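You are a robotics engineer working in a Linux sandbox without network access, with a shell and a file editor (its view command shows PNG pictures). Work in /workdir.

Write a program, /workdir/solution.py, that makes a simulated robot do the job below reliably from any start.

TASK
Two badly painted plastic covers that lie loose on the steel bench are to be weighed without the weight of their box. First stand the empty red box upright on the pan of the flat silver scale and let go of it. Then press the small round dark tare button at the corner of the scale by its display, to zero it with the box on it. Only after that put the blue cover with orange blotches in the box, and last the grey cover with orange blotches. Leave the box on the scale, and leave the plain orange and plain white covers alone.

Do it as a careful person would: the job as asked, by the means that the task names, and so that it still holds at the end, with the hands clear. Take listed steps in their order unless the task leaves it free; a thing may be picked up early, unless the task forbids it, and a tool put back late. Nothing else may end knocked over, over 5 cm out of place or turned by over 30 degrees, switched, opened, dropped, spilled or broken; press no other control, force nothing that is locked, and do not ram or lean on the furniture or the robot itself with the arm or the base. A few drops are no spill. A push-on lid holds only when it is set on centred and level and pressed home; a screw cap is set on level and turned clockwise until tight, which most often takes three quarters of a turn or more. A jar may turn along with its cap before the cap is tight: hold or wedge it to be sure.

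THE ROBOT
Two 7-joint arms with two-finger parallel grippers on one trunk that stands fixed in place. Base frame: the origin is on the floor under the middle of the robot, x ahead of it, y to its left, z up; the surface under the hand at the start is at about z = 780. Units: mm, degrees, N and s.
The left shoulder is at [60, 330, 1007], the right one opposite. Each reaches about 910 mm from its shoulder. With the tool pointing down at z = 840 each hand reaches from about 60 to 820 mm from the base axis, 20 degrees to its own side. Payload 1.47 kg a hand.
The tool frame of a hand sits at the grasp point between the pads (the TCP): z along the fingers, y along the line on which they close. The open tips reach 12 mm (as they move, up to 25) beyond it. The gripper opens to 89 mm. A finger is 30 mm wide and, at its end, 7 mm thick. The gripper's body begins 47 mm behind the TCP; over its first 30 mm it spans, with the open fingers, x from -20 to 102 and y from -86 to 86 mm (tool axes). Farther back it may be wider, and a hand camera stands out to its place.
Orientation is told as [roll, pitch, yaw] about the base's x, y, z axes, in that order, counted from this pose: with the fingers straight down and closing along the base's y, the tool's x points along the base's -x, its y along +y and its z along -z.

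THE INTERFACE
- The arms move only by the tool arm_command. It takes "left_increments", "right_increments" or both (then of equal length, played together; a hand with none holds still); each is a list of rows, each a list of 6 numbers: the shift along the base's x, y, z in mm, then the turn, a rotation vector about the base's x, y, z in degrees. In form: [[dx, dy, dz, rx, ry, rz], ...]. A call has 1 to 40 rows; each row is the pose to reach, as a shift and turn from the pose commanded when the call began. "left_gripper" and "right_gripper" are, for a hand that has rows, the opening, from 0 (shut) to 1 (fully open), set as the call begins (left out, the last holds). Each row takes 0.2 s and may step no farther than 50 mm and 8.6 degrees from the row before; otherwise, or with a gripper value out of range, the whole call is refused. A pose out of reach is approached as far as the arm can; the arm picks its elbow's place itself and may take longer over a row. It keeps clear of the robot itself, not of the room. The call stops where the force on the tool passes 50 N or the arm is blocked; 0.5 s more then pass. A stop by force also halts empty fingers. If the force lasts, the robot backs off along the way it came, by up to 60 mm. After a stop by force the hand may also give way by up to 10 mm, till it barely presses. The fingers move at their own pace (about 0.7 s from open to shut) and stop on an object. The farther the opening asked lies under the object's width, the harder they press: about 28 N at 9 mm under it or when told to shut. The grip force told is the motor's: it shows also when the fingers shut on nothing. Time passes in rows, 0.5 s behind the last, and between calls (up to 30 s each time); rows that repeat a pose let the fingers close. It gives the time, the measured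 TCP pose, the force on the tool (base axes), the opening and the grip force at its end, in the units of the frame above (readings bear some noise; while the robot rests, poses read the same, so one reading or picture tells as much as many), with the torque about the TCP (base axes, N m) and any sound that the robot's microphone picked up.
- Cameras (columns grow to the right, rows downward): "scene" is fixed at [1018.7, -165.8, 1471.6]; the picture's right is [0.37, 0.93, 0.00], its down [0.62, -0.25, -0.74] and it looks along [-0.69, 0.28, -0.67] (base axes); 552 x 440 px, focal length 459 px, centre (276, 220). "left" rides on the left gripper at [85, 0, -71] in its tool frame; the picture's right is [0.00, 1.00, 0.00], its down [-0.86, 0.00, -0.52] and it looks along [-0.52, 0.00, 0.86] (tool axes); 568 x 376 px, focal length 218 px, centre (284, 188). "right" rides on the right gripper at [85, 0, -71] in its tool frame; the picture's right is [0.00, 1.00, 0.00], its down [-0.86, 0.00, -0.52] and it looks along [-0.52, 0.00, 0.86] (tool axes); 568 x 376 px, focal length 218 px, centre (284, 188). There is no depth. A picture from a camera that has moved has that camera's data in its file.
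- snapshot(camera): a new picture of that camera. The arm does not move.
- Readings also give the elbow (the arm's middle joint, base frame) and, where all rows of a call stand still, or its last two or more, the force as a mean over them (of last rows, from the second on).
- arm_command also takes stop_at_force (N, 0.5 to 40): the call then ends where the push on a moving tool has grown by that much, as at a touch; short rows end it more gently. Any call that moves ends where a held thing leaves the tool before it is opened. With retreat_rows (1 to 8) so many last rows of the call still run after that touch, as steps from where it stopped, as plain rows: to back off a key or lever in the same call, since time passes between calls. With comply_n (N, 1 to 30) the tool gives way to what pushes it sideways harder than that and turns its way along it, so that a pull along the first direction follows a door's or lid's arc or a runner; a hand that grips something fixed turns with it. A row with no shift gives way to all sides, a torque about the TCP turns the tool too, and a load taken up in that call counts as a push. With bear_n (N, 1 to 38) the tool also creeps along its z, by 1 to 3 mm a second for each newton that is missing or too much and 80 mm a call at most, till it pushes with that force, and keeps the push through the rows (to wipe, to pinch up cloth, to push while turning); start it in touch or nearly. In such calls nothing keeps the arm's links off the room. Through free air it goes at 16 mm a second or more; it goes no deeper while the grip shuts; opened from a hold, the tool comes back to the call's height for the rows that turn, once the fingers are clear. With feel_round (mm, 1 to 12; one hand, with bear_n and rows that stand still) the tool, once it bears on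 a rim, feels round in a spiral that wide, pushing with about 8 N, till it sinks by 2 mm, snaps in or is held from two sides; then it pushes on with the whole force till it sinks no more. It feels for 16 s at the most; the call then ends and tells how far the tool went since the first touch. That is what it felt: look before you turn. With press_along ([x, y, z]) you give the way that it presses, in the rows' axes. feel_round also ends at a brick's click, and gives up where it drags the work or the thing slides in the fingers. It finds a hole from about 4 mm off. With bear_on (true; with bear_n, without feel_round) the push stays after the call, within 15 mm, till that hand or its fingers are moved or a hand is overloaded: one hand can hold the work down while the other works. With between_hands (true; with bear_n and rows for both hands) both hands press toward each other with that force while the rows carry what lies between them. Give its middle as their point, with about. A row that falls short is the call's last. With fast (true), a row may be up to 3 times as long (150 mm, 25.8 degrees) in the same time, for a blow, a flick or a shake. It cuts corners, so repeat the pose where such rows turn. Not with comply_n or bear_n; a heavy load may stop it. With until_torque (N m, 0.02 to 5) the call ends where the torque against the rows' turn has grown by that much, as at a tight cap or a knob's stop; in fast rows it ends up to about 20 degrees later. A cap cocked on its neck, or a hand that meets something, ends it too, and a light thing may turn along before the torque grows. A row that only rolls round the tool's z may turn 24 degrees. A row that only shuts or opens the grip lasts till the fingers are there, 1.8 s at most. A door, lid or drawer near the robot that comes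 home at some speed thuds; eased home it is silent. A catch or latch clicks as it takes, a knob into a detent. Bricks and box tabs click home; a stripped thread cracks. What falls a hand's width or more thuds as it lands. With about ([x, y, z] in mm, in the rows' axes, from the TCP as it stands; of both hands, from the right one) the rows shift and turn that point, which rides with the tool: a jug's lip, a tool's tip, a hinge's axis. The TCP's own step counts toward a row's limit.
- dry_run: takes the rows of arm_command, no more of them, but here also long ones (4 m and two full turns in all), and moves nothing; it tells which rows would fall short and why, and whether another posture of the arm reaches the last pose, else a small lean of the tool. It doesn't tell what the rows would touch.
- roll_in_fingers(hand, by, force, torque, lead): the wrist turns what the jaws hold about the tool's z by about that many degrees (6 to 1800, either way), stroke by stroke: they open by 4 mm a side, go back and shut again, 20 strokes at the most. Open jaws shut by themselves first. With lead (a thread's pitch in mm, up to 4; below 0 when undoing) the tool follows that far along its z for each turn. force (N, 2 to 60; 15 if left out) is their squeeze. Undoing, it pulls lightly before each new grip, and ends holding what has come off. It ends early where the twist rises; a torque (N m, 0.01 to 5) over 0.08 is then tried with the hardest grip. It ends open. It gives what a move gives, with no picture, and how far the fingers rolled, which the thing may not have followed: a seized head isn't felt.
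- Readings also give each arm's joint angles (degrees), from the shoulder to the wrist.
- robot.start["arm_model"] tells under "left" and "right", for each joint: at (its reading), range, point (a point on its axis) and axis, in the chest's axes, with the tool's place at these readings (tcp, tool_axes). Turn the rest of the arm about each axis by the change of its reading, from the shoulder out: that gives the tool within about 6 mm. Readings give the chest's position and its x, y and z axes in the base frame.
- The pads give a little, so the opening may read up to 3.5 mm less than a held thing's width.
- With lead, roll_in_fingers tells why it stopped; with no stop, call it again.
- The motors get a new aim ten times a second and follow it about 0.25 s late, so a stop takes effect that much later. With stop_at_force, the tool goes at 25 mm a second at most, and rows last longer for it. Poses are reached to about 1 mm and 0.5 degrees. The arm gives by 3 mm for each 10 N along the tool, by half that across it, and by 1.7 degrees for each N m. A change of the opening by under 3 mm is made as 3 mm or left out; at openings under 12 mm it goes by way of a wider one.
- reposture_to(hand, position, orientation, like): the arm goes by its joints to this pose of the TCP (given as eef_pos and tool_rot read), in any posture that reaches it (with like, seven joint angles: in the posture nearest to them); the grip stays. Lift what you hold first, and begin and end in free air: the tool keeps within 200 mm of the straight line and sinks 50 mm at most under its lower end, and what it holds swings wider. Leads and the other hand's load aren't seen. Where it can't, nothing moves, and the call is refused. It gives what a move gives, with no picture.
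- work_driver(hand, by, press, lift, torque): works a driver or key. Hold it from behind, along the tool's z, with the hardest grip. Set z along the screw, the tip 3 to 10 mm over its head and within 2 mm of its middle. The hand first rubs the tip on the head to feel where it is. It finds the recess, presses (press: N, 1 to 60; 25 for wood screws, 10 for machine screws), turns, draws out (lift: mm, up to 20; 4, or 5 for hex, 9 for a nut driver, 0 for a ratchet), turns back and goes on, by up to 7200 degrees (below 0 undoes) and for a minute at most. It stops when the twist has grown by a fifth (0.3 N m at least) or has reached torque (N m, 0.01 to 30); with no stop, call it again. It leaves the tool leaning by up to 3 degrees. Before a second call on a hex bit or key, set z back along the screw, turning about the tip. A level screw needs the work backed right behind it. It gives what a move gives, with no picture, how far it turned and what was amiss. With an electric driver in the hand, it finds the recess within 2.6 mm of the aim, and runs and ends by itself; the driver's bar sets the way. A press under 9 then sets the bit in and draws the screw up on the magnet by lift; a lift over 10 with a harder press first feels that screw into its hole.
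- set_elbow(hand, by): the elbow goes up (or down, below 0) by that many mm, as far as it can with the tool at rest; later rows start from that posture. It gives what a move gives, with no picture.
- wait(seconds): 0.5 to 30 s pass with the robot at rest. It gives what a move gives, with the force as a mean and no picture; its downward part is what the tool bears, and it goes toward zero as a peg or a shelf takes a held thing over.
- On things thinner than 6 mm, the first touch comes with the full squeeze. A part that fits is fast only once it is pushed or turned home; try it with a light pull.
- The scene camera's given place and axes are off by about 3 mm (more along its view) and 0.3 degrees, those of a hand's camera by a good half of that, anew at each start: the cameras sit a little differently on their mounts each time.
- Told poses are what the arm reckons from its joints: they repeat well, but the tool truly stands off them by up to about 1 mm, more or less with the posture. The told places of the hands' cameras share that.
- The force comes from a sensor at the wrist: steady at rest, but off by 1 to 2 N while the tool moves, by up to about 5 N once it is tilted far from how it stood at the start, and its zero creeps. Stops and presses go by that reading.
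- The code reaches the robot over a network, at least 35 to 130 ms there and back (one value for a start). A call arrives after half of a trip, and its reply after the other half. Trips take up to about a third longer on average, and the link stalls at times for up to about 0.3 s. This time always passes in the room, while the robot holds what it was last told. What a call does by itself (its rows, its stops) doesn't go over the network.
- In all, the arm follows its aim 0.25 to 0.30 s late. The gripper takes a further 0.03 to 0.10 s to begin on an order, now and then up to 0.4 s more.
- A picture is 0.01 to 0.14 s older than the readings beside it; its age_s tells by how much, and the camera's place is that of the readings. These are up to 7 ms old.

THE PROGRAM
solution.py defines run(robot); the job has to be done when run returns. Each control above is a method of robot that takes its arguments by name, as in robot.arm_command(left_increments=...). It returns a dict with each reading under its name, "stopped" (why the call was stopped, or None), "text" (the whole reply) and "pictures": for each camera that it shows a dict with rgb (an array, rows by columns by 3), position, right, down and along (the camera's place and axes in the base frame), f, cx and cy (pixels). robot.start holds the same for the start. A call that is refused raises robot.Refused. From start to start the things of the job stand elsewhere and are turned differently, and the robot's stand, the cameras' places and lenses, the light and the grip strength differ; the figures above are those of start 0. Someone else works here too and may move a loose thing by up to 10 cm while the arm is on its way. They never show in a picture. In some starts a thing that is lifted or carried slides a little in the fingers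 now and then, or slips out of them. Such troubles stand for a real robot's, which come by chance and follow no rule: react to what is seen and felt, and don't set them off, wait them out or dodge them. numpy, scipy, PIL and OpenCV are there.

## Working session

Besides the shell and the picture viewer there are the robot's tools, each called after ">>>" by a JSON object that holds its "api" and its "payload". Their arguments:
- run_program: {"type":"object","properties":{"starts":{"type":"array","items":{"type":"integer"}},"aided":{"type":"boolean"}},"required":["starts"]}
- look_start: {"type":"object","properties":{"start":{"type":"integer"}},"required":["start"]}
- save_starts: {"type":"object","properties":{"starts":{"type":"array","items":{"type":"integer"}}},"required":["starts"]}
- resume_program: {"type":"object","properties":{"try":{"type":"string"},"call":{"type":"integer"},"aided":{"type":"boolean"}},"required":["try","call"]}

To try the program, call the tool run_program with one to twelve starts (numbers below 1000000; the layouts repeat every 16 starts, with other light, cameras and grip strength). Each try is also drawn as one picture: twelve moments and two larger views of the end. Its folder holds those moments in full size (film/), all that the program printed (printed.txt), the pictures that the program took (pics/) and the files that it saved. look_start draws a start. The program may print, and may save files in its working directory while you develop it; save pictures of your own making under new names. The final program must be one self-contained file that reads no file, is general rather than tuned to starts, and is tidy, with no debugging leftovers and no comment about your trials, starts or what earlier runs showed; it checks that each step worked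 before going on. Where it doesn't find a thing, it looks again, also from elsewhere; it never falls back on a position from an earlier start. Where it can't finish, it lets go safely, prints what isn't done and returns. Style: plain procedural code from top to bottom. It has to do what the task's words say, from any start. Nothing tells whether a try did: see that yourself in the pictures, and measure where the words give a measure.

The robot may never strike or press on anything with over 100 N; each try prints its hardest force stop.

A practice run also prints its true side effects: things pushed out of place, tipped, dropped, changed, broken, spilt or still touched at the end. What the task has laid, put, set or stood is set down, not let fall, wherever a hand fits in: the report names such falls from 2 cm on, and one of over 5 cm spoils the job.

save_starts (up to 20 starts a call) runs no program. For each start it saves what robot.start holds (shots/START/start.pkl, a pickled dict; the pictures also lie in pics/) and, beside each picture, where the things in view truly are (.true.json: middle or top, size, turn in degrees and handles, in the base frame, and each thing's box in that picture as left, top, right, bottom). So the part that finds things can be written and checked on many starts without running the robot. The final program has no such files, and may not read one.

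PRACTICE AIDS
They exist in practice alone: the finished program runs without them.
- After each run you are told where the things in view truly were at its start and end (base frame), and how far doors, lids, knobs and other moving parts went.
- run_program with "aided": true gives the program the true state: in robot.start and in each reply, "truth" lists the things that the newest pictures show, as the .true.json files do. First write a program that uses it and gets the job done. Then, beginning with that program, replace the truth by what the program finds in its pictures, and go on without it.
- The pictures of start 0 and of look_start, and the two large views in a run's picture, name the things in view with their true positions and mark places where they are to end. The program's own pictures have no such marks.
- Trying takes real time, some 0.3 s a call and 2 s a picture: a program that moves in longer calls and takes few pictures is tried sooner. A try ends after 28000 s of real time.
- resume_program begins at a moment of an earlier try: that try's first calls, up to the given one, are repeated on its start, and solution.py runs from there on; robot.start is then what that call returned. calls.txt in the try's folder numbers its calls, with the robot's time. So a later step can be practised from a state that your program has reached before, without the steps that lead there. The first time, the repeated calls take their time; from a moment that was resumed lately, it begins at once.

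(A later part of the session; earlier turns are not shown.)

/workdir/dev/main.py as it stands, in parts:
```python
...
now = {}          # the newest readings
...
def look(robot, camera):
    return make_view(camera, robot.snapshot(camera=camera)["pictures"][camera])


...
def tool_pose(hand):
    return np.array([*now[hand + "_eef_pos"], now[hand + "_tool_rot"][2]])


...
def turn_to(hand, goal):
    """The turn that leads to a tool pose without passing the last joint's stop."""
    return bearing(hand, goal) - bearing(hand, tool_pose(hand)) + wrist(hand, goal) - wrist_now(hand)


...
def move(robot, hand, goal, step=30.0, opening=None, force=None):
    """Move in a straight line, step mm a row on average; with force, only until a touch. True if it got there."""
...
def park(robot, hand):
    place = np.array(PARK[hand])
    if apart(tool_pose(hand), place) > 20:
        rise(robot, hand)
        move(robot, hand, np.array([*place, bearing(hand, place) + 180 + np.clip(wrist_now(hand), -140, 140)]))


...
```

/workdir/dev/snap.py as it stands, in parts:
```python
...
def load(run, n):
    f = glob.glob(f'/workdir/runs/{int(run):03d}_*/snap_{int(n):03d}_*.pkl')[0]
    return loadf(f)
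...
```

```bash
cd /workdir; cat > dev/lg.sh <<'E'
# compact log: sh dev/lg.sh run start t0 t1
cat /workdir/runs/$(printf %03d $1)_start$2/log.txt | grep -v "  look \|place_in_box\|> grip_as\|< let_go\|< find\|> reads" | sed -e "s/{'stop_at_force': \([0-9.]*\)}/F\1/; s/stopped in row \([0-9]*\) ([a-z]* hand): the force on the tool changed by as much.*/touch r\1/; s/ j7 [-0-9.]*//; s/, / /g; s/ tilt 0 z.*//; s/ tilt None.*//; s/\] *cmd right/] R/; s/\] *cmd left/] L/; s/\.0\b//g" | awk -v a=${3:-0} -v b=${4:-9999} '{t=substr($0,2); sub(/\].*/,"",t); if (t+0>=a && t+0<=b) print}' | cut -c1-200
E
sh dev/lg.sh 8 1
```

```text
[   0]   see scale [625.7 -141.7 798 0] 
[   0]   see box [557.9 57.4 780 178] 
[   0]   see blue [471.7 226 780 170] 
[   0]   see grey [291.6 28 780 85] 
[   4.9] L 16 [259.7 520.4 1100.5 83.7] w 88.9 Fz -0.2  
[   7] R 7 [511 -167.4 933.1 -20.2] w 88.9 Fz -0.1  
[   7]   see scale [626.8 -140.4 798 -0.5] err 1.3 -0.5
[   7] > pick_up right box []
[  13.8] R 30 [560 118.9 894.7 178.1] w 40.6 Fz 0.1  
[  13.8]   see box [560.8 48.2 780 178] err 5.6 0
[  14.9] R 1 [562.3 108.5 883.2 178.2] w 40.6 Fz -0.1  
[  18.4] R 14 [562.7 109.2 827.7 178.1] w 40.6 Fz 0 F4 
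[  18.4]   see box [561.1 50.8 780 178.5] err 3.8 0.5
[  20.4] R 4 [562.7 109.1 827.9 177.9] w 2.7 Fz 0.1  
[  20.4] < pick_up [[0 -60.8 47.9 0] []]
[  21.6] R 3 [563.2 108.8 872.7 177.9] w 2.7 Fz -1.3  
[  22.6] R 2 [540.7 109.6 873.2 177.9] w 2.7 Fz -1.4  
[  26.6] R 17 [476.8 -63.4 873 -90.8] w 2.7 Fz -1.2  
[  28.6] R 7 [565.6 -140 872.5 -90.3] w 2.7 Fz -1.2  
[  28.6]   see scale [627.5 -139.9 798 0.5] err 0.5 0.5
[  28.6] < grip_as_seen [-1 -60.8 47.9 0]
[  29.7] R 1 [566.6 -139.6 873 -89.6] w 2.7 Fz -1.1  
[  29.7] > let_go right box 837.9
[  32.8] R 15 [567.3 -140 850.2 -89.6] w 2.7 Fz 0 F2.5 !!touch r12
[  33.9] R 5 [567.4 -139.9 850.2 -89.6] w 2.7 Fz 0.1 F4 !!touch r3
[  35.5] R 4 [567.4 -139.9 850.2 -89.6] w 26.1 Fz 0  
[  36.9] R 4 [567.2 -139 920.6 -89.6] w 26.1 Fz 0.1  
[  36.9] > find box right
[  36.9]   see box [630 -141.8 798 -89.5] err 2 0.5
[  40.7] R 14 [630.2 -142.6 962.2 -16.5] w 88.5 Fz -0.1  
[  40.7]   see box [626.5 -142.5 798 -89.5] err 1.5 0.5
[  40.7] > tare
[  42.5] R 5 [511.7 -165.1 932.9 -19.4] w 88.5 Fz 0.2  
[  42.5]   see scale [626.1 -140.2 798 0] err 2 0
[  43.7] R 2 [522.7 -196.7 896.1 -25.1] w 0 Fz 0  
[  43.7]   see scale [626.9 -138.3 798 0.5] err 2 0.5
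[  44.6] R 1 [522.9 -193.3 896.4 -24.6] w 0 Fz 0.1  
[  46.7] R 16 [523.8 -193.6 877.2 -24.6] w 0 Fz 0.9 F4 !!touch r7
[  47.5] R 1 [523.8 -193.6 885.4 -24.6] w 0 Fz -0.3  
[  50.9] R 1 [523.1 -194.1 886.7 -24.6] w 0 Fz -0.2  
[  50.9]   see scale [626.1 -139.6 798 0] err 2 0
[  50.9] < reads_zero False
[  56.6] R 12 [522.3 -194.4 885.5 -89.8] w 0 Fz 0  
[  56.6]   see scale [628.3 -139.3 798 0] err 0.8 0
[  56.6] < reads_zero False
[  61.3] R 7 [523.7 -194.5 886.5 -54.9] w 0 Fz -0.2  
[  61.3]   see scale [627.3 -139.3 798 0] err 1 0
[  61.3] < reads_zero False
[  62.3] R 1 [524.3 -195.1 894.5 -55] w 0 Fz -0.2  
[  64.3] R 7 [512 -162.9 933.5 -20.2] w 88.9 Fz -0.3  
[  64.3]   see scale [626.5 -140.3 798 0] err 1.6 0
[  66] R 2 [523 -195.9 895.7 -24.9] w 0 Fz 0.2  
[  66]   see scale [626.8 -139.3 798 0] err 1.4 0
[  67] R 1 [522.4 -194.6 895.8 -24.9] w 0 Fz 0.2  
[  69] R 16 [522.6 -193.9 876.7 -24.9] w 0 Fz 0.1 F4 !!touch r7
[  69.8] R 1 [522.3 -194 885.9 -24.8] w 0 Fz 0.2  
[  73.2] R 1 [522.5 -194.4 885.8 -25.4] w 0 Fz 0.1  
[  73.2]   see scale [626.8 -139.1 798 0] err 1.5 0
[  73.2] < reads_zero False
[  78.9] R 12 [523.2 -194.2 886 -89.7] w 0 Fz 0  
[  78.9]   see scale [628.8 -139.3 798 0] err 1 0
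[  78.9] < reads_zero False
[  83.7] R 7 [524.8 -194.5 886 -54.9] w 0 Fz 0.1  
[  83.7]   see scale [627.4 -139.4 798 0] err 0.9 0
[  83.7] < reads_zero False
[  84.7] R 1 [524.1 -194 895.5 -55] w 0 Fz 0  
[  86.7] R 7 [512.9 -164.5 932.5 -20.3] w 88.9 Fz 0.2  
[  86.7]   see scale [625.9 -138.3 798 1] err 2.7 1
[  88.4] R 2 [522.7 -195.6 896.1 -23.9] w 0 Fz 0.3  
[  88.4]   see scale [626.4 -139.7 798 0] err 1.6 0
[  89.3] R 1 [522.5 -194.5 896.4 -24.9] w 0 Fz 0.4  
[  93.4] R 16 [523.1 -194.6 836.6 -24.8] w 0 Fz 0.1 F4 !!touch r16
[  94.4] R 2 [522.2 -194.8 885.5 -24.8] w 0 Fz -0.1  
[  97.8] R 1 [521.8 -194.2 886.2 -24.9] w 0 Fz 0.2  
[  97.8]   see scale [626.8 -138.5 798 0.5] err 1.9 0.5
[  97.8] < reads_zero False
[ 103.5] R 12 [523.6 -194.8 885.8 -89.7] w 0 Fz 0.2  
[ 103.5]   see scale [628.9 -139.6 798 0] err 1 0
[ 103.5] < reads_zero False
[ 108.3] R 7 [524.7 -194.6 885.8 -54.9] w 0 Fz 0.1  
[ 108.3]   see scale [627.8 -140 798 0] err 0.2 0
[ 108.3] < reads_zero False
[ 109.2] R 1 [524.8 -195.4 894.6 -55] w 0 Fz -0.1  
[ 111.3] R 7 [512.9 -164.3 934.2 -20] w 88.9 Fz 0.1  
[ 111.3]   see scale [626.3 -138.7 798 0.5] err 2.1 0.5
[ 113] R 2 [522.7 -195.2 895.7 -24.4] w 0 Fz 0.3  
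[ 113]   see scale [626.6 -139.3 798 0] err 1.6 0
[ 113.9] R 1 [522.4 -193.7 895.7 -24.9] w 0 Fz 0.1  
[ 117.8] R 16 [522.2 -194.4 833.4 -25] w 0 Fz 0 F4 
[ 122.8] R 24 [522.8 -194.2 822.8 -25.5] w 0 Fz 2.6 F25 !!heard: click | stops so far: 1 the hardest at 50 N | stopped in row 23 (right hand): the force on the tool passed its limit at 50 N (the readi
[ 124.1] R 3 [523.4 -194.4 885.6 -25.4] w 0 Fz -0.1  !!stops so far: 1 the hardest at 50 N
[ 127.6] R 1 [522.4 -194.2 886.6 -25.1] w 0 Fz 0.1  !!stops so far: 1 the hardest at 50 N
[ 127.6]   see scale [626.2 -138.1 798 0.5] err 2.6 0.5
[ 127.6] < reads_zero True
[ 127.6] < tare None
[ 127.6] > pick_up right blue []
[ 128.6] R 1 [522.1 -194 894.6 -25.1] w 0 Fz 0.1  !!stops so far: 1 the hardest at 50 N
[ 132.2] R 15 [473.1 225 895.1 -9.9] w 53.4 Fz 0.3  !!stops so far: 1 the hardest at 50 N
[ 132.2]   see blue [471.5 222.2 780 169] err 5.5 0
[ 133.1] R 1 [470.9 222.7 884 -11] w 53.4 Fz 0.3  !!stops so far: 1 the hardest at 50 N
[ 137.5] R 19 [470.5 222.4 808.9 -10.9] w 53.4 Fz 0.3 F4 !!stops so far: 1 the hardest at 50 N
[ 137.5]   see blue [475 222.2 780 168.5] err 2 -0.5
[ 139.5] R 4 [471.2 222.1 809.2 -10.9] w 25 Fz 0.4  !!stops so far: 1 the hardest at 50 N
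[ 139.5] < pick_up [[0 0 29.2 180] 'arr(406 2)']
[ 140.8] R 3 [471.5 222.4 854.1 -11] w 25 Fz 0  !!stops so far: 1 the hardest at 50 N
[ 144] R 13 [555 12.4 854.3 -19.3] w 25 Fz 0  !!stops so far: 1 the hardest at 50 N
[ 145.2] R 3 [555.9 12 904.4 -19.8] w 25 Fz 0.3  !!stops so far: 1 the hardest at 50 N
[ 148] R 11 [626.6 -166.2 903.8 -19.8] w 24.6 Fz 0.4  !!stops so far: 1 the hardest at 50 N
[ 148] < grip_as_seen [0 0 29.2 180]
[ 148]   see box [602.2 -131.3 798 -89] err 1.9 0
[ 149.5] R 2 [602.9 -154.1 904.1 -18.8] w 24.6 Fz 0.4  !!stops so far: 1 the hardest at 50 N
[ 149.5] > let_go right blue 823.2
[ 156.1] R 30 [602.3 -154.1 831 -18.8] w 24.6 Fz 0.3 F2.5 !!stops so far: 1 the hardest at 50 N
[ 157.2] R 4 [603 -153.6 831.3 -18.8] w 24.6 Fz 0.4 F2.5 !!stops so far: 1 the hardest at 50 N | touch r2
[ 158.4] R 4 [603.2 -153.8 831.2 -18.8] w 24.6 Fz 0.6 F4 !!stops so far: 1 the hardest at 50 N | touch r3
[ 160.1] R 4 [602.5 -153.7 831.3 -18.8] w 37.4 Fz 0.3  !!stops so far: 1 the hardest at 50 N
[ 161.5] R 4 [602 -153.6 900.9 -18.8] w 37.4 Fz 0  !!stops so far: 1 the hardest at 50 N
[ 161.5] > find blue right
[ 161.5]   see blue [606.7 -154.7 802 -198.5] err 1.3 0.5
[ 163] R 3 [602.7 -132.1 963 -14.8] w 88.9 Fz 0.2  !!stops so far: 1 the hardest at 50 N
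[ 163]   see box [602.9 -132.1 798 -88.5] err 1.1 0.5
[ 163]   see blue [606 -155 802 -199.5] err 2 -0.5
[ 163] > pick_up right grey []
[ 166.8] R 15 [290.8 29.2 894.9 -94.9] w 53.8 Fz 0  !!stops so far: 1 the hardest at 50 N
[ 166.8]   see grey [293.3 26.6 780 84] err 2.9 0
[ 167.9] R 1 [295 25.6 883 -95.9] w 53.8 Fz 0.1  !!stops so far: 1 the hardest at 50 N
[ 172.3] R 19 [292 27 810 -95.9] w 53.8 Fz 0.3 F4 !!stops so far: 1 the hardest at 50 N
[ 172.3]   see grey [293.3 26.6 780 84] err 2.9 0
[ 174.2] R 4 [292.1 27.1 810.2 -96.4] w 25 Fz 0.4  !!stops so far: 1 the hardest at 50 N
[ 174.2] < pick_up [[0 0 30.2 180] 'arr(96 2)']
[ 175.7] R 3 [291.9 26.5 855.2 -96.4] w 25 Fz 0.1  !!stops so far: 1 the hardest at 50 N
[ 178.7] R 12 [467.4 -42.3 855.1 -33.3] w 25 Fz 0.3  !!stops so far: 1 the hardest at 50 N
[ 179.9] R 3 [466.1 -41.9 904.9 -33.3] w 25 Fz 0.2  !!stops so far: 1 the hardest at 50 N
[ 182.3] R 9 [615 -101.2 905.7 -33.8] w 25 Fz 0.3  !!stops so far: 1 the hardest at 50 N
[ 182.3] < grip_as_seen [0 0 30.2 180]
[ 182.3]   see box [602.4 -132.1 798 -89.5] err 1.6 -0.5
[ 184.6] R 6 [613.6 -100.2 905.4 -4.2] w 25 Fz 0.3  !!stops so far: 1 the hardest at 50 N
[ 184.6] > let_go right grey 824.2
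[ 191.2] R 30 [614.2 -100.6 832.5 -4.3] w 24.6 Fz 2.3 F2.5 !!stops so far: 1 the hardest at 50 N
[ 192.4] R 4 [614.5 -100.5 832.3 -4.4] w 24.6 Fz 0.7 F2.5 !!stops so far: 1 the hardest at 50 N | touch r3
[ 193.6] R 4 [614.8 -100.5 832.7 -4.3] w 24.6 Fz 1 F4 !!stops so far: 1 the hardest at 50 N | touch r3
[ 195.2] R 4 [614.3 -101.2 833.1 -4.3] w 37.4 Fz 0.2  !!stops so far: 1 the hardest at 50 N
[ 196.6] R 4 [614.3 -101 902.7 -4.4] w 37.4 Fz 0.2  !!stops so far: 1 the hardest at 50 N
[ 196.6] > find grey right
[ 196.6]   see grey [615.2 -100.5 802 -184] err 1.9 0
[ 198.2] R 3 [602 -132.1 962.9 -15] w 88.9 Fz 0.1  !!stops so far: 1 the hardest at 50 N
[ 198.2]   see box [602.4 -131.6 798 -88.5] err 1.6 0.5
[ 198.2]   see grey [614.8 -100.4 802 -182] err 2.3 2
[ 201.9] R 14 [319.7 -399.6 1059.3 -55] w 88.9 Fz 0.2  !!stops so far: 1 the hardest at 50 N
```

```bash
cd /workdir; cat > dev/tr.py <<'E'
"""true track of box and covers over a try's snaps: tr.py run start"""
import sys,glob,pickle
last={}
for f in sorted(glob.glob(f'/workdir/runs/{int(sys.argv[1]):03d}_start{sys.argv[2]}/snap_*.pkl')):
    d=pickle.load(open(f,'rb')); o=[]
    for t in d['truth'] or []:
        if t['name'] in('red reject box','scrapped cover'):
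            k=(t['name'][:3],*t['centre'],t['yaw'],t.get('tilt'))
            if not any(j[0]==k[0] and max(abs(a-b) for a,b in zip(j[1:],k[1:]))<2 for j in last): o.append(k); last[k]=1
    if o: print(f.split('/')[-1][5:-4], round(d['now']['time_s']), *[' '.join(str(int(x)) if not isinstance(x,str) else x for x in k)+';' for k in o])
E
python3 dev/tr.py 8 1; echo; python3 dev/tr.py 8 0;  sed -i 's/| sed -e "/| sed -e "s#stops so far: [0-9]*, the hardest at [0-9]* N\\( | \\)\\?##; s#!!$##; /' dev/lg.sh; sh dev/lg.sh 8 0 | head -90
```

```text
001_look_at_scale_right 7 red 558 53 807 178 0; scr 477 222 795 169 0; scr 292 24 795 84 0;
004_carry_box_to_pan_right 29 red 627 -143 848 -90 0;
005_find_right 37 red 628 -142 825 -90 0;
009_tare_right 44 red 599 -133 825 -90 0;
015_tare_right 73 red 602 -133 825 -89 0;
025_tare_right 128 red 604 -132 825 -89 0;
028_carry_cover_to_box_right 148 scr 633 -168 891 160 0;
029_find_right 162 scr 608 -155 817 161 0;
034_carry_cover_to_box_right 182 scr 618 -103 891 146 0;
035_find_right 197 scr 617 -101 817 176 0;

001_look_at_scale_right 5 red 510 104 807 180 0; scr 351 271 795 87 0; scr 243 245 795 149 0;
004_carry_box_to_pan_right 27 red 580 -92 852 -90 0;
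005_find_right 35 red 577 -86 825 -90 0;
013_carry_cover_to_box_right 76 scr 580 -113 890 160 0;
014_find_right 88 scr 582 -112 817 161 0;
031_carry_cover_to_box_right 142 scr 593 -58 891 -5 4;
032_find_right 156 scr 592 -62 817 -49 0;sed: -e expression #1, char 321: unterminated 's' command
```

```bash
cd /workdir; cat > dev/lg.py <<'E'
"""compact log: lg.py run start [t0 t1]"""
import sys,re
a=sys.argv; t0=float(a[3]) if len(a)>3 else 0; t1=float(a[4]) if len(a)>4 else 1e9
for l in open(f'/workdir/runs/{int(a[1]):03d}_start{a[2]}/log.txt'):
    m=re.match(r'\[ *([\d.]+)\] *(.*)',l)
    if not m: print(l.rstrip()[:200]); continue
    t,l=float(m[1]),m[2]
    if not t0<=t<=t1 or re.search(r'place_in_box|> grip_as|< let_go|< find|> reads',l): continue
    if l.startswith('look'): print(l.split()[0]+l.split()[1],end=' '); continue
    l=re.sub(r"stops so far: \d+, the hardest at \d+ N( \| )?","",l); l=re.sub(r"!!$","",l.rstrip())
    l=re.sub(r"\{'stop_at_force': ([\d.]+)\}",r"F\1",l); l=re.sub(r"stopped in row (\d+) \(\w+ hand\): the force on the tool changed by as much.*",r"touch r\1",l)
    l=re.sub(r" j7 [-\d.]+| tilt (0|None) z.*|,","",l).replace('cmd right','R').replace('cmd left','L')
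    l=re.sub(r"\[([^\[\]]*)\]",lambda m:'['+re.sub(r'-?\d+\.\d+',lambda n:str(round(float(n[0]))),m[1])+']',l)
    print(f'{t:.0f}',l[:210].rstrip())
E
rm dev/lg.sh; python3 dev/lg.py 8 0 20 145
```

```text
21 R 2 [489 165 872 180] w 2.9 Fz -0.7
25 R 17 [429 -14 872 -90] w 2.9 Fz -0.9
27 R 7 [519 -93 872 -90] w 2.9 Fz -0.9
look4 27 see scale [577 -89 798 0] err 1.0 0.5
27 < grip_as_seen [0 61 47 180]
28 R 1 [516 -88 872 -90] w 2.9 Fz -1.2
28 > let_go right box 837.1
31 R 15 [516 -88 845 -90] w 2.9 Fz 0.3 F2.5 !!touch r14
32 R 4 [516 -88 845 -90] w 2.9 Fz 0.0 F4.0 !!touch r3
34 R 4 [516 -88 845 -90] w 25.9 Fz 0.2
35 R 4 [516 -89 915 -90] w 25.9 Fz 0.0
35 > find box right
look5 look6 35 see box [576 -90 798 90] err 3.6 0.5
39 R 15 [577 -89 963 -10] w 88.6 Fz -0.2
look7 39 see box [580 -89 798 90] err 4.1 0.5
39 > tare
41 R 5 [462 -115 934 -20] w 88.6 Fz 0.3
look8 41 see scale [579 -92 798 0] err 2.1 0.0
42 R 2 [475 -148 896 -25] w 0.0 Fz -0.3
look9 42 see scale [578 -92 798 0] err 1.7 0.0
43 R 1 [475 -147 896 -25] w 0.0 Fz 0.1
47 R 16 [474 -146 834 -25] w 0.0 Fz 0.1 F4
50 R 17 [474 -146 824 -25] w 0.0 Fz 2.8 F6 !!heard: click | touch r16
52 R 3 [474 -147 885 -25] w 0.0 Fz -0.4
55 R 1 [474 -147 886 -25] w 0.0 Fz -0.2
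look10 55 see scale [579 -92 798 0] err 2.3 0.0
55 < reads_zero True
55 < tare None
55 > pick_up right blue []
56 R 1 [475 -147 896 -25] w 0.0 Fz 0.1
60 R 15 [352 272 894 -93] w 54.0 Fz -0.3
look11 60 see blue [351 272 780 87] err 0.7 0.0
61 R 1 [351 272 884 -93] w 54.0 Fz 0.2
65 R 19 [352 272 810 -93] w 54.0 Fz 0.1 F4
look12 65 see blue [351 274 780 87] err 3.3 0.0
67 R 4 [351 272 810 -93] w 24.5 Fz 0.0
67 < pick_up [[0 0 30 180] 'arr(963 2)']
68 R 3 [351 271 854 -93] w 24.5 Fz -0.2
72 R 14 [479 57 855 -20] w 24.5 Fz 0.1
73 R 3 [479 58 905 -19] w 24.5 Fz -0.3
76 R 11 [579 -113 904 -20] w 24.5 Fz 0.0
look13 76 < grip_as_seen [0 0 30 180]
76 see box [580 -89 798 91] err 4.1 1.0
77 R 1 [581 -112 906 -19] w 24.5 Fz -0.2
77 > let_go right blue 823.6
84 R 30 [580 -112 832 -19] w 24.5 Fz 0.5 F2.5 !!touch r30
85 R 4 [581 -111 832 -19] w 24.5 Fz 0.5 F4.0 !!touch r3
87 R 4 [581 -111 832 -19] w 37.4 Fz 0.0
88 R 4 [581 -111 902 -19] w 37.4 Fz 0.0
88 > find blue right
look14 look15 88 see blue [580 -112 802 -197] err 1.5 2.0
90 R 3 [579 -89 963 -10] w 88.9 Fz -0.3
look16 90 see box [579 -89 798 90] err 4.0 0.5
90 see blue [582 -113 802 -200] err 1.2 -0.5
90 > pick_up right grey []
93 R 16 [271 217 900 -29] w 53.6 Fz -0.1  !!right hand out of reach approached as far as the arm can: row 14 (row 14: the arm would meet the other arm; short by 15.0 mm and 1.0 degrees)
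94 R 2 [272 217 900 -29] w 53.6 Fz 0.2  !!right hand out of reach approached as far as the arm can: row 1 (row 1: the arm would meet the other arm; short by 17.0 mm and 1.0 degrees)
95 R 5 [272 217 901 -29] w 53.6 Fz 0.0  !!right hand out of reach approached as far as the arm can: row 1 (row 1: the arm would meet the other arm; short by 9.0 mm and 0.0 degrees)
95 < pick_up None
95 > find grey right
look17 look18 95 see grey [244 243 780 150] err 2.5 1.0
95 > pick_up right grey [[247 242 810 329]]
96 R 2 [272 217 901 -29] w 53.6 Fz 0.1  !!right hand out of reach approached as far as the arm can: row 1 (row 1: the arm would meet the other arm; short by 23.0 mm and 0.0 degrees)
97 R 2 [272 217 901 -29] w 53.6 Fz 0.0  !!right hand out of reach approached as far as the arm can: row 1 (row 1: the arm would meet the other arm; short by 23.0 mm and 0.0 degrees)
98 R 5 [272 217 901 -29] w 53.6 Fz 0.1  !!right hand out of reach approached as far as the arm can: row 1 (row 1: the arm would meet the other arm; short by 10.0 mm and 0.0 degrees)
98 < pick_up None
98 > find grey right
look19 look20 98 see grey [244 243 780 150] err 2.5 1.5
98 > pick_up right grey [[247 242 810 329] [237 247 810 330]]
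100 R 30 [271 218 901 -34] w 53.6 Fz 0.0  !!right hand out of reach approached as far as the arm can: row 4 (row 4: the arm would meet the other arm; short by 1.0 mm and 3.0 degrees)
101 R 30 [271 218 901 -34] w 53.6 Fz 0.2  !!right hand out of reach approached as far as the arm can: row 3 (row 3: the arm would meet the other arm; short by 1.0 mm and 5.0 degrees)
102 R 5 [271 218 901 -34] w 53.6 Fz 0.0  !!right hand out of reach approached as far as the arm can: row 1 (row 1: the arm would meet the other arm; short by 10.0 mm and 0.0 degrees)
102 < pick_up None
102 > find grey right
look21 look22 102 see grey [244 243 780 150] err 2.5 0.5
102 > pick_up right grey [[247 242 810 329] [237 247 810 330] [244 243 810 150]]
103 R 2 [271 218 901 -34] w 53.6 Fz 0.2  !!right hand out of reach approached as far as the arm can: row 1 (row 1: the arm would meet the other arm; short by 27.0 mm and 2.0 degrees)
104 R 2 [271 218 901 -34] w 53.6 Fz 0.0  !!right hand out of reach approached as far as the arm can: row 1 (row 1: the arm would meet the other arm; short by 27.0 mm and 2.0 degrees)
105 R 5 [271 218 901 -34] w 53.6 Fz 0.2  !!right hand out of reach approached as far as the arm can: row 1 (row 1: the arm would meet the other arm; short by 10.0 mm and 0.0 degrees)
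105 < pick_up None
105 > find grey right
look23 look24 105 see grey [244 243 780 150] err 2.5 0.5
105 > pick_up right grey [[247 242 810 329] [237 247 810 330] [244 243 810 150] [230 251 810 330]]
106 R 1 [271 218 901 -34] w 53.6 Fz 0.3  !!right hand out of reach approached as far as the arm can: row 1 (row 1: the arm would meet the other arm; short by 22.0 mm and 3.0 degrees)
107 R 1 [271 218 901 -34] w 53.6 Fz 0.1  !!right hand out of reach approached as far as the arm can: row 1 (row 1: the arm would meet the other arm; short by 22.0 mm and 3.0 degrees)
108 R 5 [271 218 901 -34] w 53.6 Fz 0.2  !!right hand out of reach approached as far as the arm can: row 1 (row 1: the arm would meet the other arm; short by 10.0 mm and 0.0 degrees)
108 < pick_up None
108 > find grey right
look25 look26 108 see grey [244 243 780 150] err 2.5 0.5
108 > pick_up right grey list5
109 R 30 [271 218 901 -34] w 53.6 Fz 0.1  !!right hand out of reach approached as far as the arm can: row 3 (row 3: the arm would meet the other arm; short by 1.0 mm and 5.0 degrees)
111 R 30 [271 218 901 -34] w 53.6 Fz 0.1  !!right hand out of reach approached as far as the arm can: row 3 (row 3: the arm would meet the other arm; short by 1.0 mm and 5.0 degrees)
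111 R 5 [271 218 901 -34] w 53.6 Fz 0.0  !!right hand out of reach approached as far as the arm can: row 1 (row 1: the arm would meet the other arm; short by 10.0 mm and 0.0 degrees)
111 < pick_up None
111 > find grey right
look27 look28 111 see grey [244 243 780 150] err 2.5 0.5
111 > pick_up right grey list6
113 R 30 [271 218 901 -34] w 53.6 Fz 0.1  !!right hand out of reach approached as far as the arm can: row 3 (row 3: the arm would meet the other arm; short by 1.0 mm and 4.0 degrees)
114 R 30 [271 218 901 -34] w 53.6 Fz 0.1  !!right hand out of reach approached as far as the arm can: row 3 (row 3: the arm would meet the other arm; short by 1.0 mm and 5.0 degrees)
115 R 5 [271 218 901 -34] w 53.6 Fz 0.0  !!right hand out of reach approached as far as the arm can: row 1 (row 1: the arm would meet the other arm; short by 10.0 mm and 0.0 degrees)
121 R 3 [251 239 895 150] w 53.6 Fz 0.1
look29 121 see grey [245 244 780 150] err 2.4 1.0
122 R 1 [252 239 884 150] w 53.6 Fz 0.3
126 R 19 [252 240 809 150] w 53.6 Fz 0.2 F4
look30 126 see grey [247 242 780 147] err 5.0 -2.0
128 R 4 [252 240 809 150] w 24.8 Fz 0.3
128 < pick_up [[-8 0 29 0] 'arr(96 2)']
129 R 3 [252 240 854 150] w 24.8 Fz 0.1
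136 R 30 [416 90 854 -48] w 24.5 Fz 0.0
138 R 8 [460 50 854 -4] w 24.5 Fz -0.2
139 R 3 [460 50 904 -5] w 24.5 Fz -0.1
142 R 10 [583 -58 905 -5] w 24.5 Fz 0.1
look31 142 < grip_as_seen [-12 0 29 0]
142 see box [580 -89 798 90] err 4.2 0.5
145 R 9 [584 -54 905 -49] w 24.5 Fz 0.1
145 > let_go right grey 823.4
```

View /workdir/runs/008_start0/film.png

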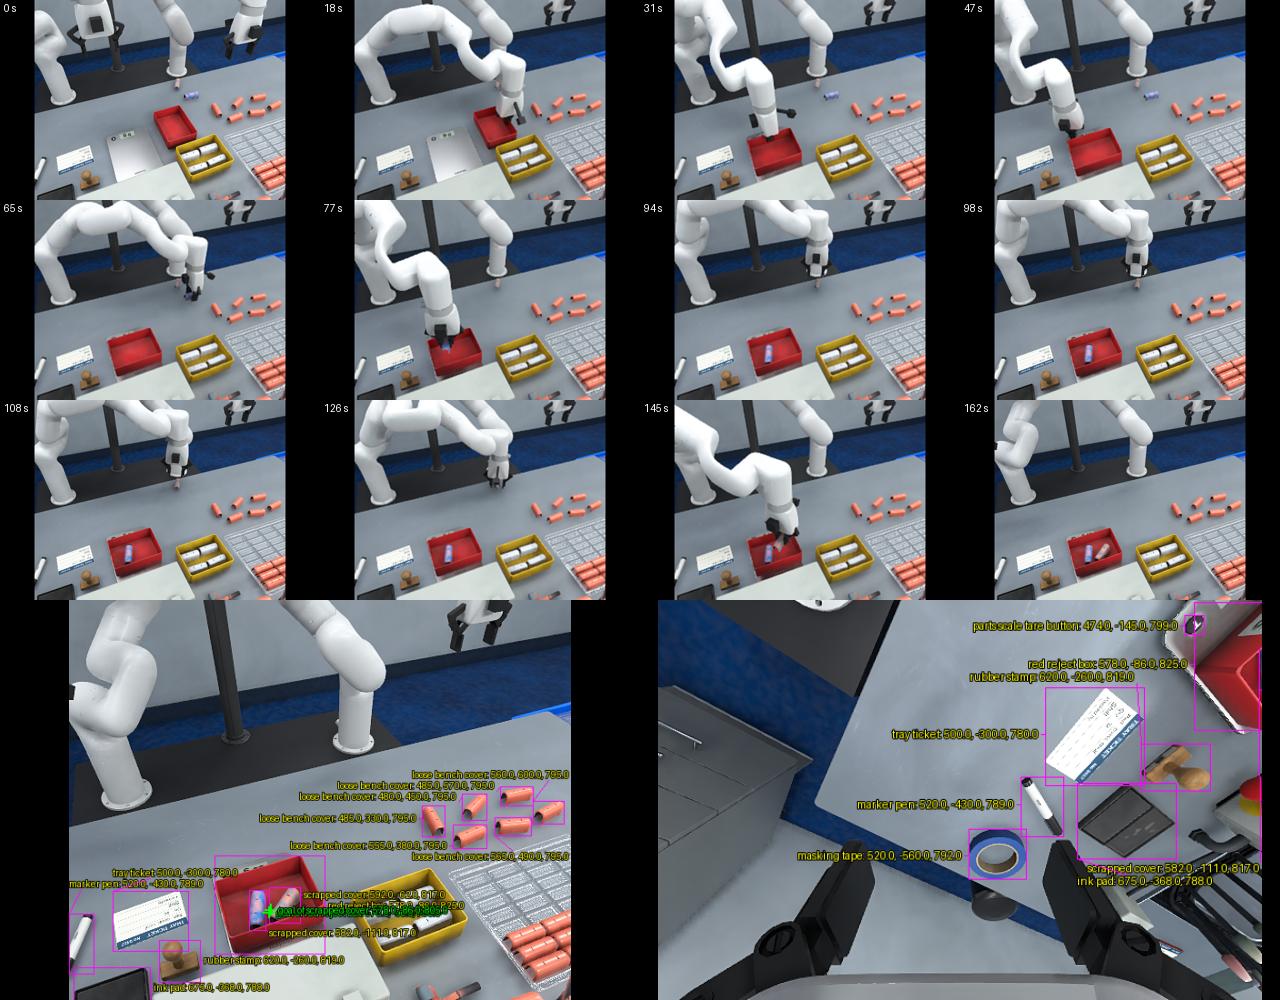

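```bash
cd /workdir; python3 - <<'E'
import pickle,glob,numpy as np
for s in range(6):
    fs=sorted(glob.glob(f'runs/008_start{s}/snap_*.pkl'))
    for f in (fs[0],fs[-1])+((fs[18],) if s==0 else ()):
        n=pickle.load(open(f,'rb'))['now']
        print(s,f[-30:],'L',n['left_eef_pos'],np.round(n['left_joint angles']).tolist(),n['left_elbow'],'R',np.round(n['right_joint angles']).tolist(),n['right_elbow'])
d=pickle.load(open('shots/0/start.pkl','rb'))
for h in ('left','right'):
    m=d['arm_model'][h]; print(h,{k:m[k] for k in m})
for s in range(0,32,2):
    d=pickle.load(open(f'shots/{s}/start.pkl','rb'))
    print(s,d['left_eef_pos'],np.round(d['left_joint angles']).tolist(),d['left_elbow'],d['right_eef_pos'],d['right_elbow'])
E
```

```text
0 ap_001_look_at_scale_right.pkl L [259.9, 519.9, 1099.9] [-78.0, -43.0, 21.0, 128.0, 15.0, 93.0, 122.0] [46.0, 164.9, 1254.0] R [49.0, 0.0, -21.0, 123.0, 0.0, 58.0, -132.0] [107.0, -305.0, 1300.0]
0 snap_034_look_in_box_right.pkl L [259.8, 519.8, 1100.0] [-78.0, -43.0, 21.0, 128.0, 15.0, 93.0, 122.0] [44.9, 165.1, 1254.1] R [-21.0, 32.0, 59.0, 90.0, -29.0, 74.0, -127.0] [243.8, -351.0, 1240.0]
0 start0/snap_019_find_right.pkl L [259.7, 519.8, 1100.1] [-78.0, -43.0, 21.0, 128.0, 15.0, 93.0, 122.0] [46.0, 165.1, 1254.0] R [61.0, 26.0, 9.0, 94.0, -5.0, 61.0, -79.0] [136.9, -173.0, 1248.1]
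1 ap_001_look_at_scale_right.pkl L [259.8, 520.5, 1100.4] [23.0, -56.0, -36.0, 126.0, -30.0, 103.0, -102.0] [-129.9, 445.1, 1205.0] R [86.0, 10.0, -69.0, 118.0, 11.0, 59.0, -148.0] [113.9, -264.1, 1292.0]
1 snap_037_look_in_box_right.pkl L [260.1, 520.3, 1100.4] [23.0, -56.0, -36.0, 126.0, -30.0, 103.0, -102.0] [-130.2, 445.1, 1205.9] R [52.0, 26.0, -40.0, 90.0, 18.0, 71.0, -156.0] [186.9, -221.1, 1252.8]
2 ap_001_look_at_scale_right.pkl L [259.9, 520.0, 1100.1] [21.0, -55.0, -35.0, 126.0, -28.0, 102.0, -104.0] [-129.9, 432.9, 1211.0] R [52.0, 19.0, -33.0, 102.0, 12.0, 63.0, -144.0] [166.8, -239.0, 1270.2]
2 snap_027_look_in_box_right.pkl L [260.0, 519.3, 1100.4] [19.0, -54.0, -34.0, 126.0, -27.0, 101.0, -23.0] [-130.0, 426.9, 1214.0] R [14.0, 44.0, 13.0, 55.0, -9.0, 82.0, -141.0] [288.9, -259.0, 1183.7]
3 ap_001_look_at_scale_right.pkl L [260.0, 520.0, 1100.1] [22.0, -55.0, -35.0, 126.0, -29.0, 102.0, -103.0] [-129.9, 437.3, 1209.9] R [131.0, -15.0, -106.0, 117.0, -17.0, 60.0, -127.0] [157.0, -365.0, 1285.9]
3 snap_022_look_in_box_right.pkl L [259.8, 520.1, 1100.1] [21.0, -55.0, -35.0, 126.0, -29.0, 102.0, -103.0] [-130.0, 436.9, 1210.1] R [24.0, 25.0, -7.0, 84.0, 3.0, 71.0, -147.0] [220.1, -266.0, 1249.0]
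4 ap_001_look_at_scale_right.pkl L [259.7, 520.2, 1099.9] [5.0, -48.0, -28.0, 128.0, -21.0, 96.0, -114.0] [-122.0, 370.2, 1238.9] R [133.0, -22.0, -113.0, 110.0, -23.0, 63.0, -129.0] [183.9, -391.7, 1270.8]
4 snap_022_look_in_box_right.pkl L [259.9, 520.1, 1099.9] [5.0, -48.0, -28.0, 128.0, -21.0, 96.0, -114.0] [-122.0, 370.2, 1238.9] R [26.0, 34.0, -20.0, 72.0, 12.0, 75.0, -151.0] [251.9, -255.9, 1222.0]
5 ap_001_look_at_scale_right.pkl L [260.0, 520.1, 1099.7] [24.0, -56.0, -36.0, 126.0, -30.0, 103.0, -102.0] [-129.1, 447.1, 1205.0] R [80.0, 6.0, -60.0, 119.0, 7.0, 58.0, -143.0] [115.1, -279.9, 1294.9]
5 snap_022_look_in_box_right.pkl L [260.0, 520.0, 1099.8] [24.0, -56.0, -36.0, 126.0, -30.0, 103.0, -102.0] [-128.9, 446.2, 1205.2] R [46.0, 29.0, -36.0, 84.0, 18.0, 72.0, -155.0] [206.9, -222.1, 1242.2]
left {'at': [-82.04, -30.05, 58.3, 111.07, 25.28, 86.14, 150.64], 'range': [[-175.0, 175.0], [-116.0, 118.0], [-175.0, 175.0], [-3.0, 181.0], [-175.0, 175.0], [-95.0, 178.0], [-175.0, 175.0]], 'point': [[60.0, 330.0, 0.0], [60.0, 330.0, 0.0], [39.7, 184.7, 253.6], [87.2, 202.2, 267.4], [405.4, 342.9, 314.9], [405.4, 342.9, 314.9], [471.8, 380.2, 218.0]], 'axis': [[0.0, 0.0, -1.0], [-0.9904, 0.1385, 0.0], [0.0694, 0.4959, -0.8656], [-0.4183, 0.8022, 0.426], [-0.87, -0.4886, 0.0656], [-0.4896, 0.8719, -0.0001], [-0.0015, -0.0008, 1.0]], 'slides': [False, False, False, False, False, False, False], 'tcp': [472.1, 380.3, 68.2], 'tool_axes': [[-1.0, 0.0008, -0.0015], [0.0008, 1.0, 0.0008], [0.0015, 0.0008, -1.0]]}
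right {'at': [55.55, -18.15, -16.82, 106.26, -5.2, 91.16, -140.55], 'range': [[-175.0, 175.0], [-116.0, 118.0], [-175.0, 175.0], [-3.0, 181.0], [-175.0, 175.0], [-95.0, 178.0], [-175.0, 175.0]], 'point': [[60.0, -330.0, 0.0], [60.0, -330.0, 0.0], [8.4, -405.3, 278.4], [47.9, -374.5, 294.1], [315.6, -163.4, 378.2], [315.6, -163.4, 378.2], [374.4, -115.2, 281.2]], 'axis': [[0.0, 0.0, 1.0], [-0.8246, 0.5657, 0.0], [-0.1762, -0.2569, 0.9502], [-0.6339, 0.7682, 0.0901], [0.7723, 0.6349, 0.0203], [-0.635, 0.7725, -0.0004], [0.0004, -0.0003, -1.0]], 'slides': [False, False, False, False, False, False, False], 'tcp': [374.4, -115.2, 131.4], 'tool_axes': [[-1.0, 0.0006, -0.0004], [0.0006, 1.0, -0.0003], [0.0004, -0.0003, -1.0]]}
0 [472.3, 380.1, 1075.3] [-82.0, -30.0, 58.0, 111.0, 25.0, 86.0, 151.0] [87.0, 202.1, 1273.9] [374.5, -115.3, 1138.2] [48.1, -375.1, 1300.9]
2 [349.3, 177.1, 1105.9] [61.0, -32.0, -23.0, 121.0, -12.0, 89.0, -139.0] [23.0, 440.1, 1281.0] [361.2, -151.7, 1114.7] [37.0, -417.8, 1290.1]
4 [371.4, 124.9, 1105.7] [41.0, -20.0, -6.0, 114.0, -2.0, 86.0, -145.0] [23.9, 368.0, 1299.9] [391.0, -248.1, 1072.0] [52.0, -498.0, 1252.9]
6 [405.3, 224.1, 1093.1] [78.0, -36.0, -43.0, 117.0, -24.0, 90.0, -139.0] [67.0, 473.0, 1267.8] [370.2, -127.6, 1072.6] [38.1, -395.1, 1296.9]
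8 [414.9, 204.9, 1066.3] [85.0, -35.0, -49.0, 119.0, -26.0, 86.0, -136.0] [87.0, 472.9, 1266.8] [377.1, -105.3, 1081.1] [39.0, -364.9, 1302.1]
10 [372.4, 121.9, 1117.9] [40.0, -19.0, -6.0, 111.0, -2.0, 88.0, -145.0] [28.0, 364.0, 1301.0] [419.0, -196.4, 1086.4] [78.9, -447.9, 1280.0]
12 [398.5, 234.7, 1066.5] [83.0, -42.0, -46.0, 123.0, -29.0, 90.0, -135.0] [76.0, 504.8, 1248.0] [377.7, -103.2, 1062.5] [39.9, -365.1, 1302.2]
14 [339.7, 194.0, 1132.1] [51.0, -33.0, -17.0, 118.0, -9.0, 94.0, -144.0] [-0.1, 429.9, 1281.1] [361.7, -150.1, 1089.6] [30.0, -415.1, 1290.9]
16 [392.7, 293.4, 1097.4] [66.0, -40.0, -40.0, 120.0, -24.0, 93.0, -148.0] [26.0, 488.9, 1257.0] [482.1, -90.0, 1140.1] [123.0, -297.9, 1295.9]
18 [346.7, 181.9, 1119.0] [61.0, -32.0, -23.0, 119.0, -12.0, 92.0, -139.0] [20.9, 440.9, 1279.9] [422.0, -189.9, 1064.9] [83.1, -446.1, 1280.0]
20 [368.8, 131.8, 1110.6] [41.0, -21.0, -7.0, 114.0, -2.0, 87.0, -145.0] [20.9, 372.0, 1299.0] [353.1, -169.6, 1097.4] [29.2, -440.0, 1282.2]
22 [419.4, 194.4, 1082.0] [86.0, -32.0, -49.0, 115.0, -24.0, 88.0, -137.0] [90.9, 460.0, 1273.0] [373.4, -118.8, 1110.0] [42.0, -381.0, 1300.0]
24 [393.0, 243.8, 1086.3] [77.0, -40.0, -42.0, 121.0, -26.0, 91.0, -139.0] [57.9, 493.0, 1255.9] [376.3, -109.8, 1111.9] [45.2, -372.0, 1301.0]
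26 [375.0, 113.0, 1107.1] [52.0, -19.0, -14.0, 112.0, -4.0, 86.0, -141.0] [42.2, 373.8, 1301.0] [407.9, -218.7, 1047.0] [68.0, -475.9, 1265.9]
28 [355.7, 164.2, 1154.9] [64.0, -27.0, -24.0, 109.0, -11.0, 96.0, -139.0] [39.1, 421.9, 1288.9] [357.0, -161.4, 1094.5] [34.0, -433.9, 1284.9]
30 [404.3, 224.7, 1087.5] [84.0, -40.0, -46.0, 118.0, -28.0, 92.0, -136.0] [82.1, 491.0, 1256.1] [372.7, -120.6, 1080.9] [43.0, -391.0, 1297.8]
```

```bash
cd /workdir; cat dev/main.py > solution.py; cat >> solution.py <<'E'

def run(robot):
    now.update(robot.start)
    def probe():
        for goal in ((243,245,895,-30),(243,245,810,-30),(243,245,895,-90),(243,245,895,-150),(200,200,895,-60),(260,300,895,-120),(300,300,895,-10)):
            s=tool_pose('right'); g=np.array(goal,float); t=turn_to('right',g)
            rows=[[*((g[:3]-s[:3])*k/10),0,0,t*k/10] for k in range(1,11)]
            r=robot.dry_run(right_increments=np.array(rows).tolist())
            print(goal, r['text'][:170].replace('\n',' '))
    park(robot,'left'); move(robot,'right',np.array([380,100,900,-60.]))
    print(now['left_elbow']); probe()
    move(robot,'left',np.array([340,610,1100,-150.]))
    now.update(robot.set_elbow(hand='left',by=200)); print(now['left_elbow'],now['left_joint angles']); probe()
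    look(robot,'left')
E
```

```text
(no output)
```

>>> {"api": "run_program", "payload": {"starts": [0], "aided": true}}

```text
start 0: the program ran to its end; ended at 13 s after 19 calls; force stops 0; side effects: none; picture: runs/009_start0/film.png
truly, at the start (base frame, mm): red reject box middle [510.0, 104.0, 807.0], turned 180.0 degrees; parts scale pan top [578.0, -90.0, 798.0], turned -90.0 degrees; parts scale tare button middle [474.0, -145.0, 799.0], slid to -0.0 (shut 0.0, open 2.0); scrapped cover middle [351.0, 271.0, 795.0], turned 87.0 degrees; scrapped cover middle [243.0, 245.0, 795.0], turned 149.0 degrees; loose bench cover middle [485.0, 330.0, 795.0], turned -10.0 degrees; loose bench cover middle [480.0, 450.0, 795.0], turned -65.0 degrees; loose bench cover middle [555.0, 380.0, 795.0], turned -85.0 degrees; loose bench cover middle [565.0, 490.0, 795.0], turned -104.0 degrees; loose bench cover middle [485.0, 570.0, 795.0], turned -96.0 degrees; loose bench cover middle [560.0, 600.0, 795.0], turned -82.0 degrees; unpainted cover middle [655.0, 180.0, 799.0], turned -92.0 degrees; parts scale middle [560.0, -90.0, 789.0], turned -90.0 degrees; blister tray middle [755.0, 430.0, 786.0], turned -91.0 degrees; unpainted cover middle [711.0, 180.0, 799.0], turned -87.0 degrees; tray ticket middle [500.0, -300.0, 780.0], turned -86.0 degrees
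truly, at the end (base frame, mm): red reject box middle [510.0, 104.0, 807.0], turned 180.0 degrees; parts scale pan top [578.0, -90.0, 798.0], turned -90.0 degrees; parts scale tare button middle [474.0, -145.0, 799.0], slid to -0.0 (shut 0.0, open 2.0); scrapped cover middle [351.0, 271.0, 795.0], turned 87.0 degrees; scrapped cover middle [243.0, 245.0, 795.0], turned 149.0 degrees; loose bench cover middle [485.0, 330.0, 795.0], turned -10.0 degrees; parts scale middle [560.0, -90.0, 789.0], turned -90.0 degrees; unpainted cover middle [657.0, 100.0, 799.0], turned -92.0 degrees; unpainted cover middle [655.0, 180.0, 799.0], turned -92.0 degrees; yellow blanks box middle [685.0, 140.0, 807.0], turned -90.0 degrees; loose bench cover middle [485.0, 570.0, 795.0], turned -96.0 degrees; loose bench cover middle [555.0, 380.0, 795.0], turned -85.0 degrees; unpainted cover middle [713.0, 100.0, 799.0], turned -93.0 degrees; unpainted cover middle [711.0, 180.0, 799.0], turned -87.0 degrees; loose bench cover middle [480.0, 450.0, 795.0], turned -65.0 degrees; loose bench cover middle [560.0, 600.0, 795.0], turned -82.0 degrees
truly, parts that move: parts scale tare button slides from 0 (shut) to 2 (open) mm: -0 at the start, -0 to -0 on the way, -0 at the end; zero button slides from 0 (shut) to 5 (open) mm: -0 at the start, -0 to -0 on the way, -0 at the end; start button slides from 0 (shut) to 5 (open) mm: -0 at the start, -0 to -0 on the way, -0 at the end
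[46.0, 164.9, 1254.0]
(243, 245, 895, -30) right hand would fall short: row 9, 10 (row 9: the arm would meet the other arm; short by 17.0 mm and 3.0 degrees; no clear posture reaches the last pose from here; it do
(243, 245, 810, -30) every row is in reach
(243, 245, 895, -90) every row is in reach
(243, 245, 895, -150) every row is in reach
(200, 200, 895, -60) right hand would fall short: row 9, 10 (row 9: the arm would meet the other arm; short by 14.0 mm and 0.0 degrees; no clear posture reaches the last pose from here)
(260, 300, 895, -120) every row is in reach
(300, 300, 895, -10) every row is in reach
[42.3, 308.9, 1303.0] [-46.6, -15.5, 1.2, 111.0, 0.5, 84.7, -15.2]
(243, 245, 895, -30) right hand would fall short: row 9, 10 (row 9: the arm would meet the other arm; short by 17.0 mm and 3.0 degrees; no clear posture reaches the last pose from here; it do
(243, 245, 810, -30) every row is in reach
(243, 245, 895, -90) every row is in reach
(243, 245, 895, -150) every row is in reach
(200, 200, 895, -60) right hand would fall short: row 9, 10 (row 9: the arm would meet the other arm; short by 23.0 mm and 0.0 degrees; no clear posture reaches the last pose from here; it do
(260, 300, 895, -120) every row is in reach
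(300, 300, 895, -10) every row is in reach
```

```bash
cd /workdir; sed -i 's/Pool(8)/Pool(2)/' dev/ev.py; time python3 dev/ev.py 8 | awk '{print}' | sed 's/008_start//; s/snap_//' | cut -c1-130 | awk 'NR<=200' > /tmp/o.txt; wc -l /tmp/o.txt; grep -v "carry_cover" /tmp/o.txt | awk '{print $1,$2,$3,$(NF-6),$(NF-5),$(NF-4),$(NF-3),$(NF-2),$(NF-1)}' | head -70
```

```text
53 /tmp/o.txt
0/008_look_at_scale_right grey 402.9 m0.56 [ 491. -107. 798. 90.]
0/018_find_scene blue 0.9 m0.65 [ 581. -112. 802. -192.]
0/020_find_scene blue 0.9 m0.65 [ 581. -112. 802. -192.]
0/022_find_scene blue 1.6 m0.65 [ 583. -113. 802. -192.]
0/024_find_scene blue 0.9 m0.65 [ 581. -112. 802. -192.]
0/026_find_scene blue 0.9 m0.65 [ 581. -112. 802. -192.]
0/028_find_scene blue 0.9 m0.65 [ 581. -112. 802. -192.]
0/033_find_scene grey 4.4 7.0 m0.57 [588. -62. 802. 138.]
1/008_look_at_scale_right grey 307.6 m0.54 [ 541. -157. 798. 90.]
1/009_tare_right box 14.4 m0.90 [ 613. -136. 798. -90.]
1/030_find_scene blue 7.9 m0.74 [ 612. -148. 802. -206.]
1/036_find_scene grey 7.3 m0.60 [ 624. -103. 802. -168.]
1/036_find_scene grey 7.3 m0.60 [ 624. -103. 802. -168.]
2/008_look_at_scale_right grey 262.1 m0.49 [ 591. -104. 798. 91.]
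2/009_tare_right grey 235.2 0.5 m0.50 [590. -76. 798. 90.]
2/010_tare_right grey 235.6 0.5 m0.49 [589. -76. 798. 90.]
2/011_free_place_left grey 208.5 1.0 m0.54 [582. -44. 798. 91.]
3/008_look_at_scale_right grey 363.4 m0.45 [ 538. -154. 798. 91.]
3/008_look_at_scale_right grey 363.8 m0.45 [ 538. -155. 798. 90.]
3/015_find_scene blue 5.5 m0.64 [ 634. -164. 802. -192.]
3/021_find_scene blue 3.8 m0.65 [ 633. -164. 802. -194.]
3/021_find_scene grey 9.6 m0.45 [ 632. -108. 802. -193.]
4/010_tare_right grey 381.4 m0.35 [ 588. -244. 798. 130.]
4/015_find_scene grey 12.4 -8.5 m0.81 [300. 61. 780. 38.]
4/018_pick_up_right grey 8.9 -22.5 m0.39 [301. 42. 780. 24.]
4/021_find_scene grey 74.7 m0.59 [ 762. -145. 798. 92.]
5/008_look_at_scale_right grey 369.6 m0.47 [ 539. -156. 798. 90.]
5/009_tare_right grey 372.6 m0.46 [ 537. -162. 798. 89.]
5/021_find_scene grey 10.0 m0.61 [ 642. -117. 802. 121.]
blue 50 [2.1 blue 50 [2.1 4.8 8. ] blue 50 [2.1 4.8 8.
grey 75 [ grey 75 [ 2.9  5.8 25.5] grey 75 [ 2.9 5.8
box 97 [ box 97 [ 2.   4.  14.4] box 97 [ 2. 4.
real	0m17.736s
user	0m33.375s
sys	0m0.625s
```

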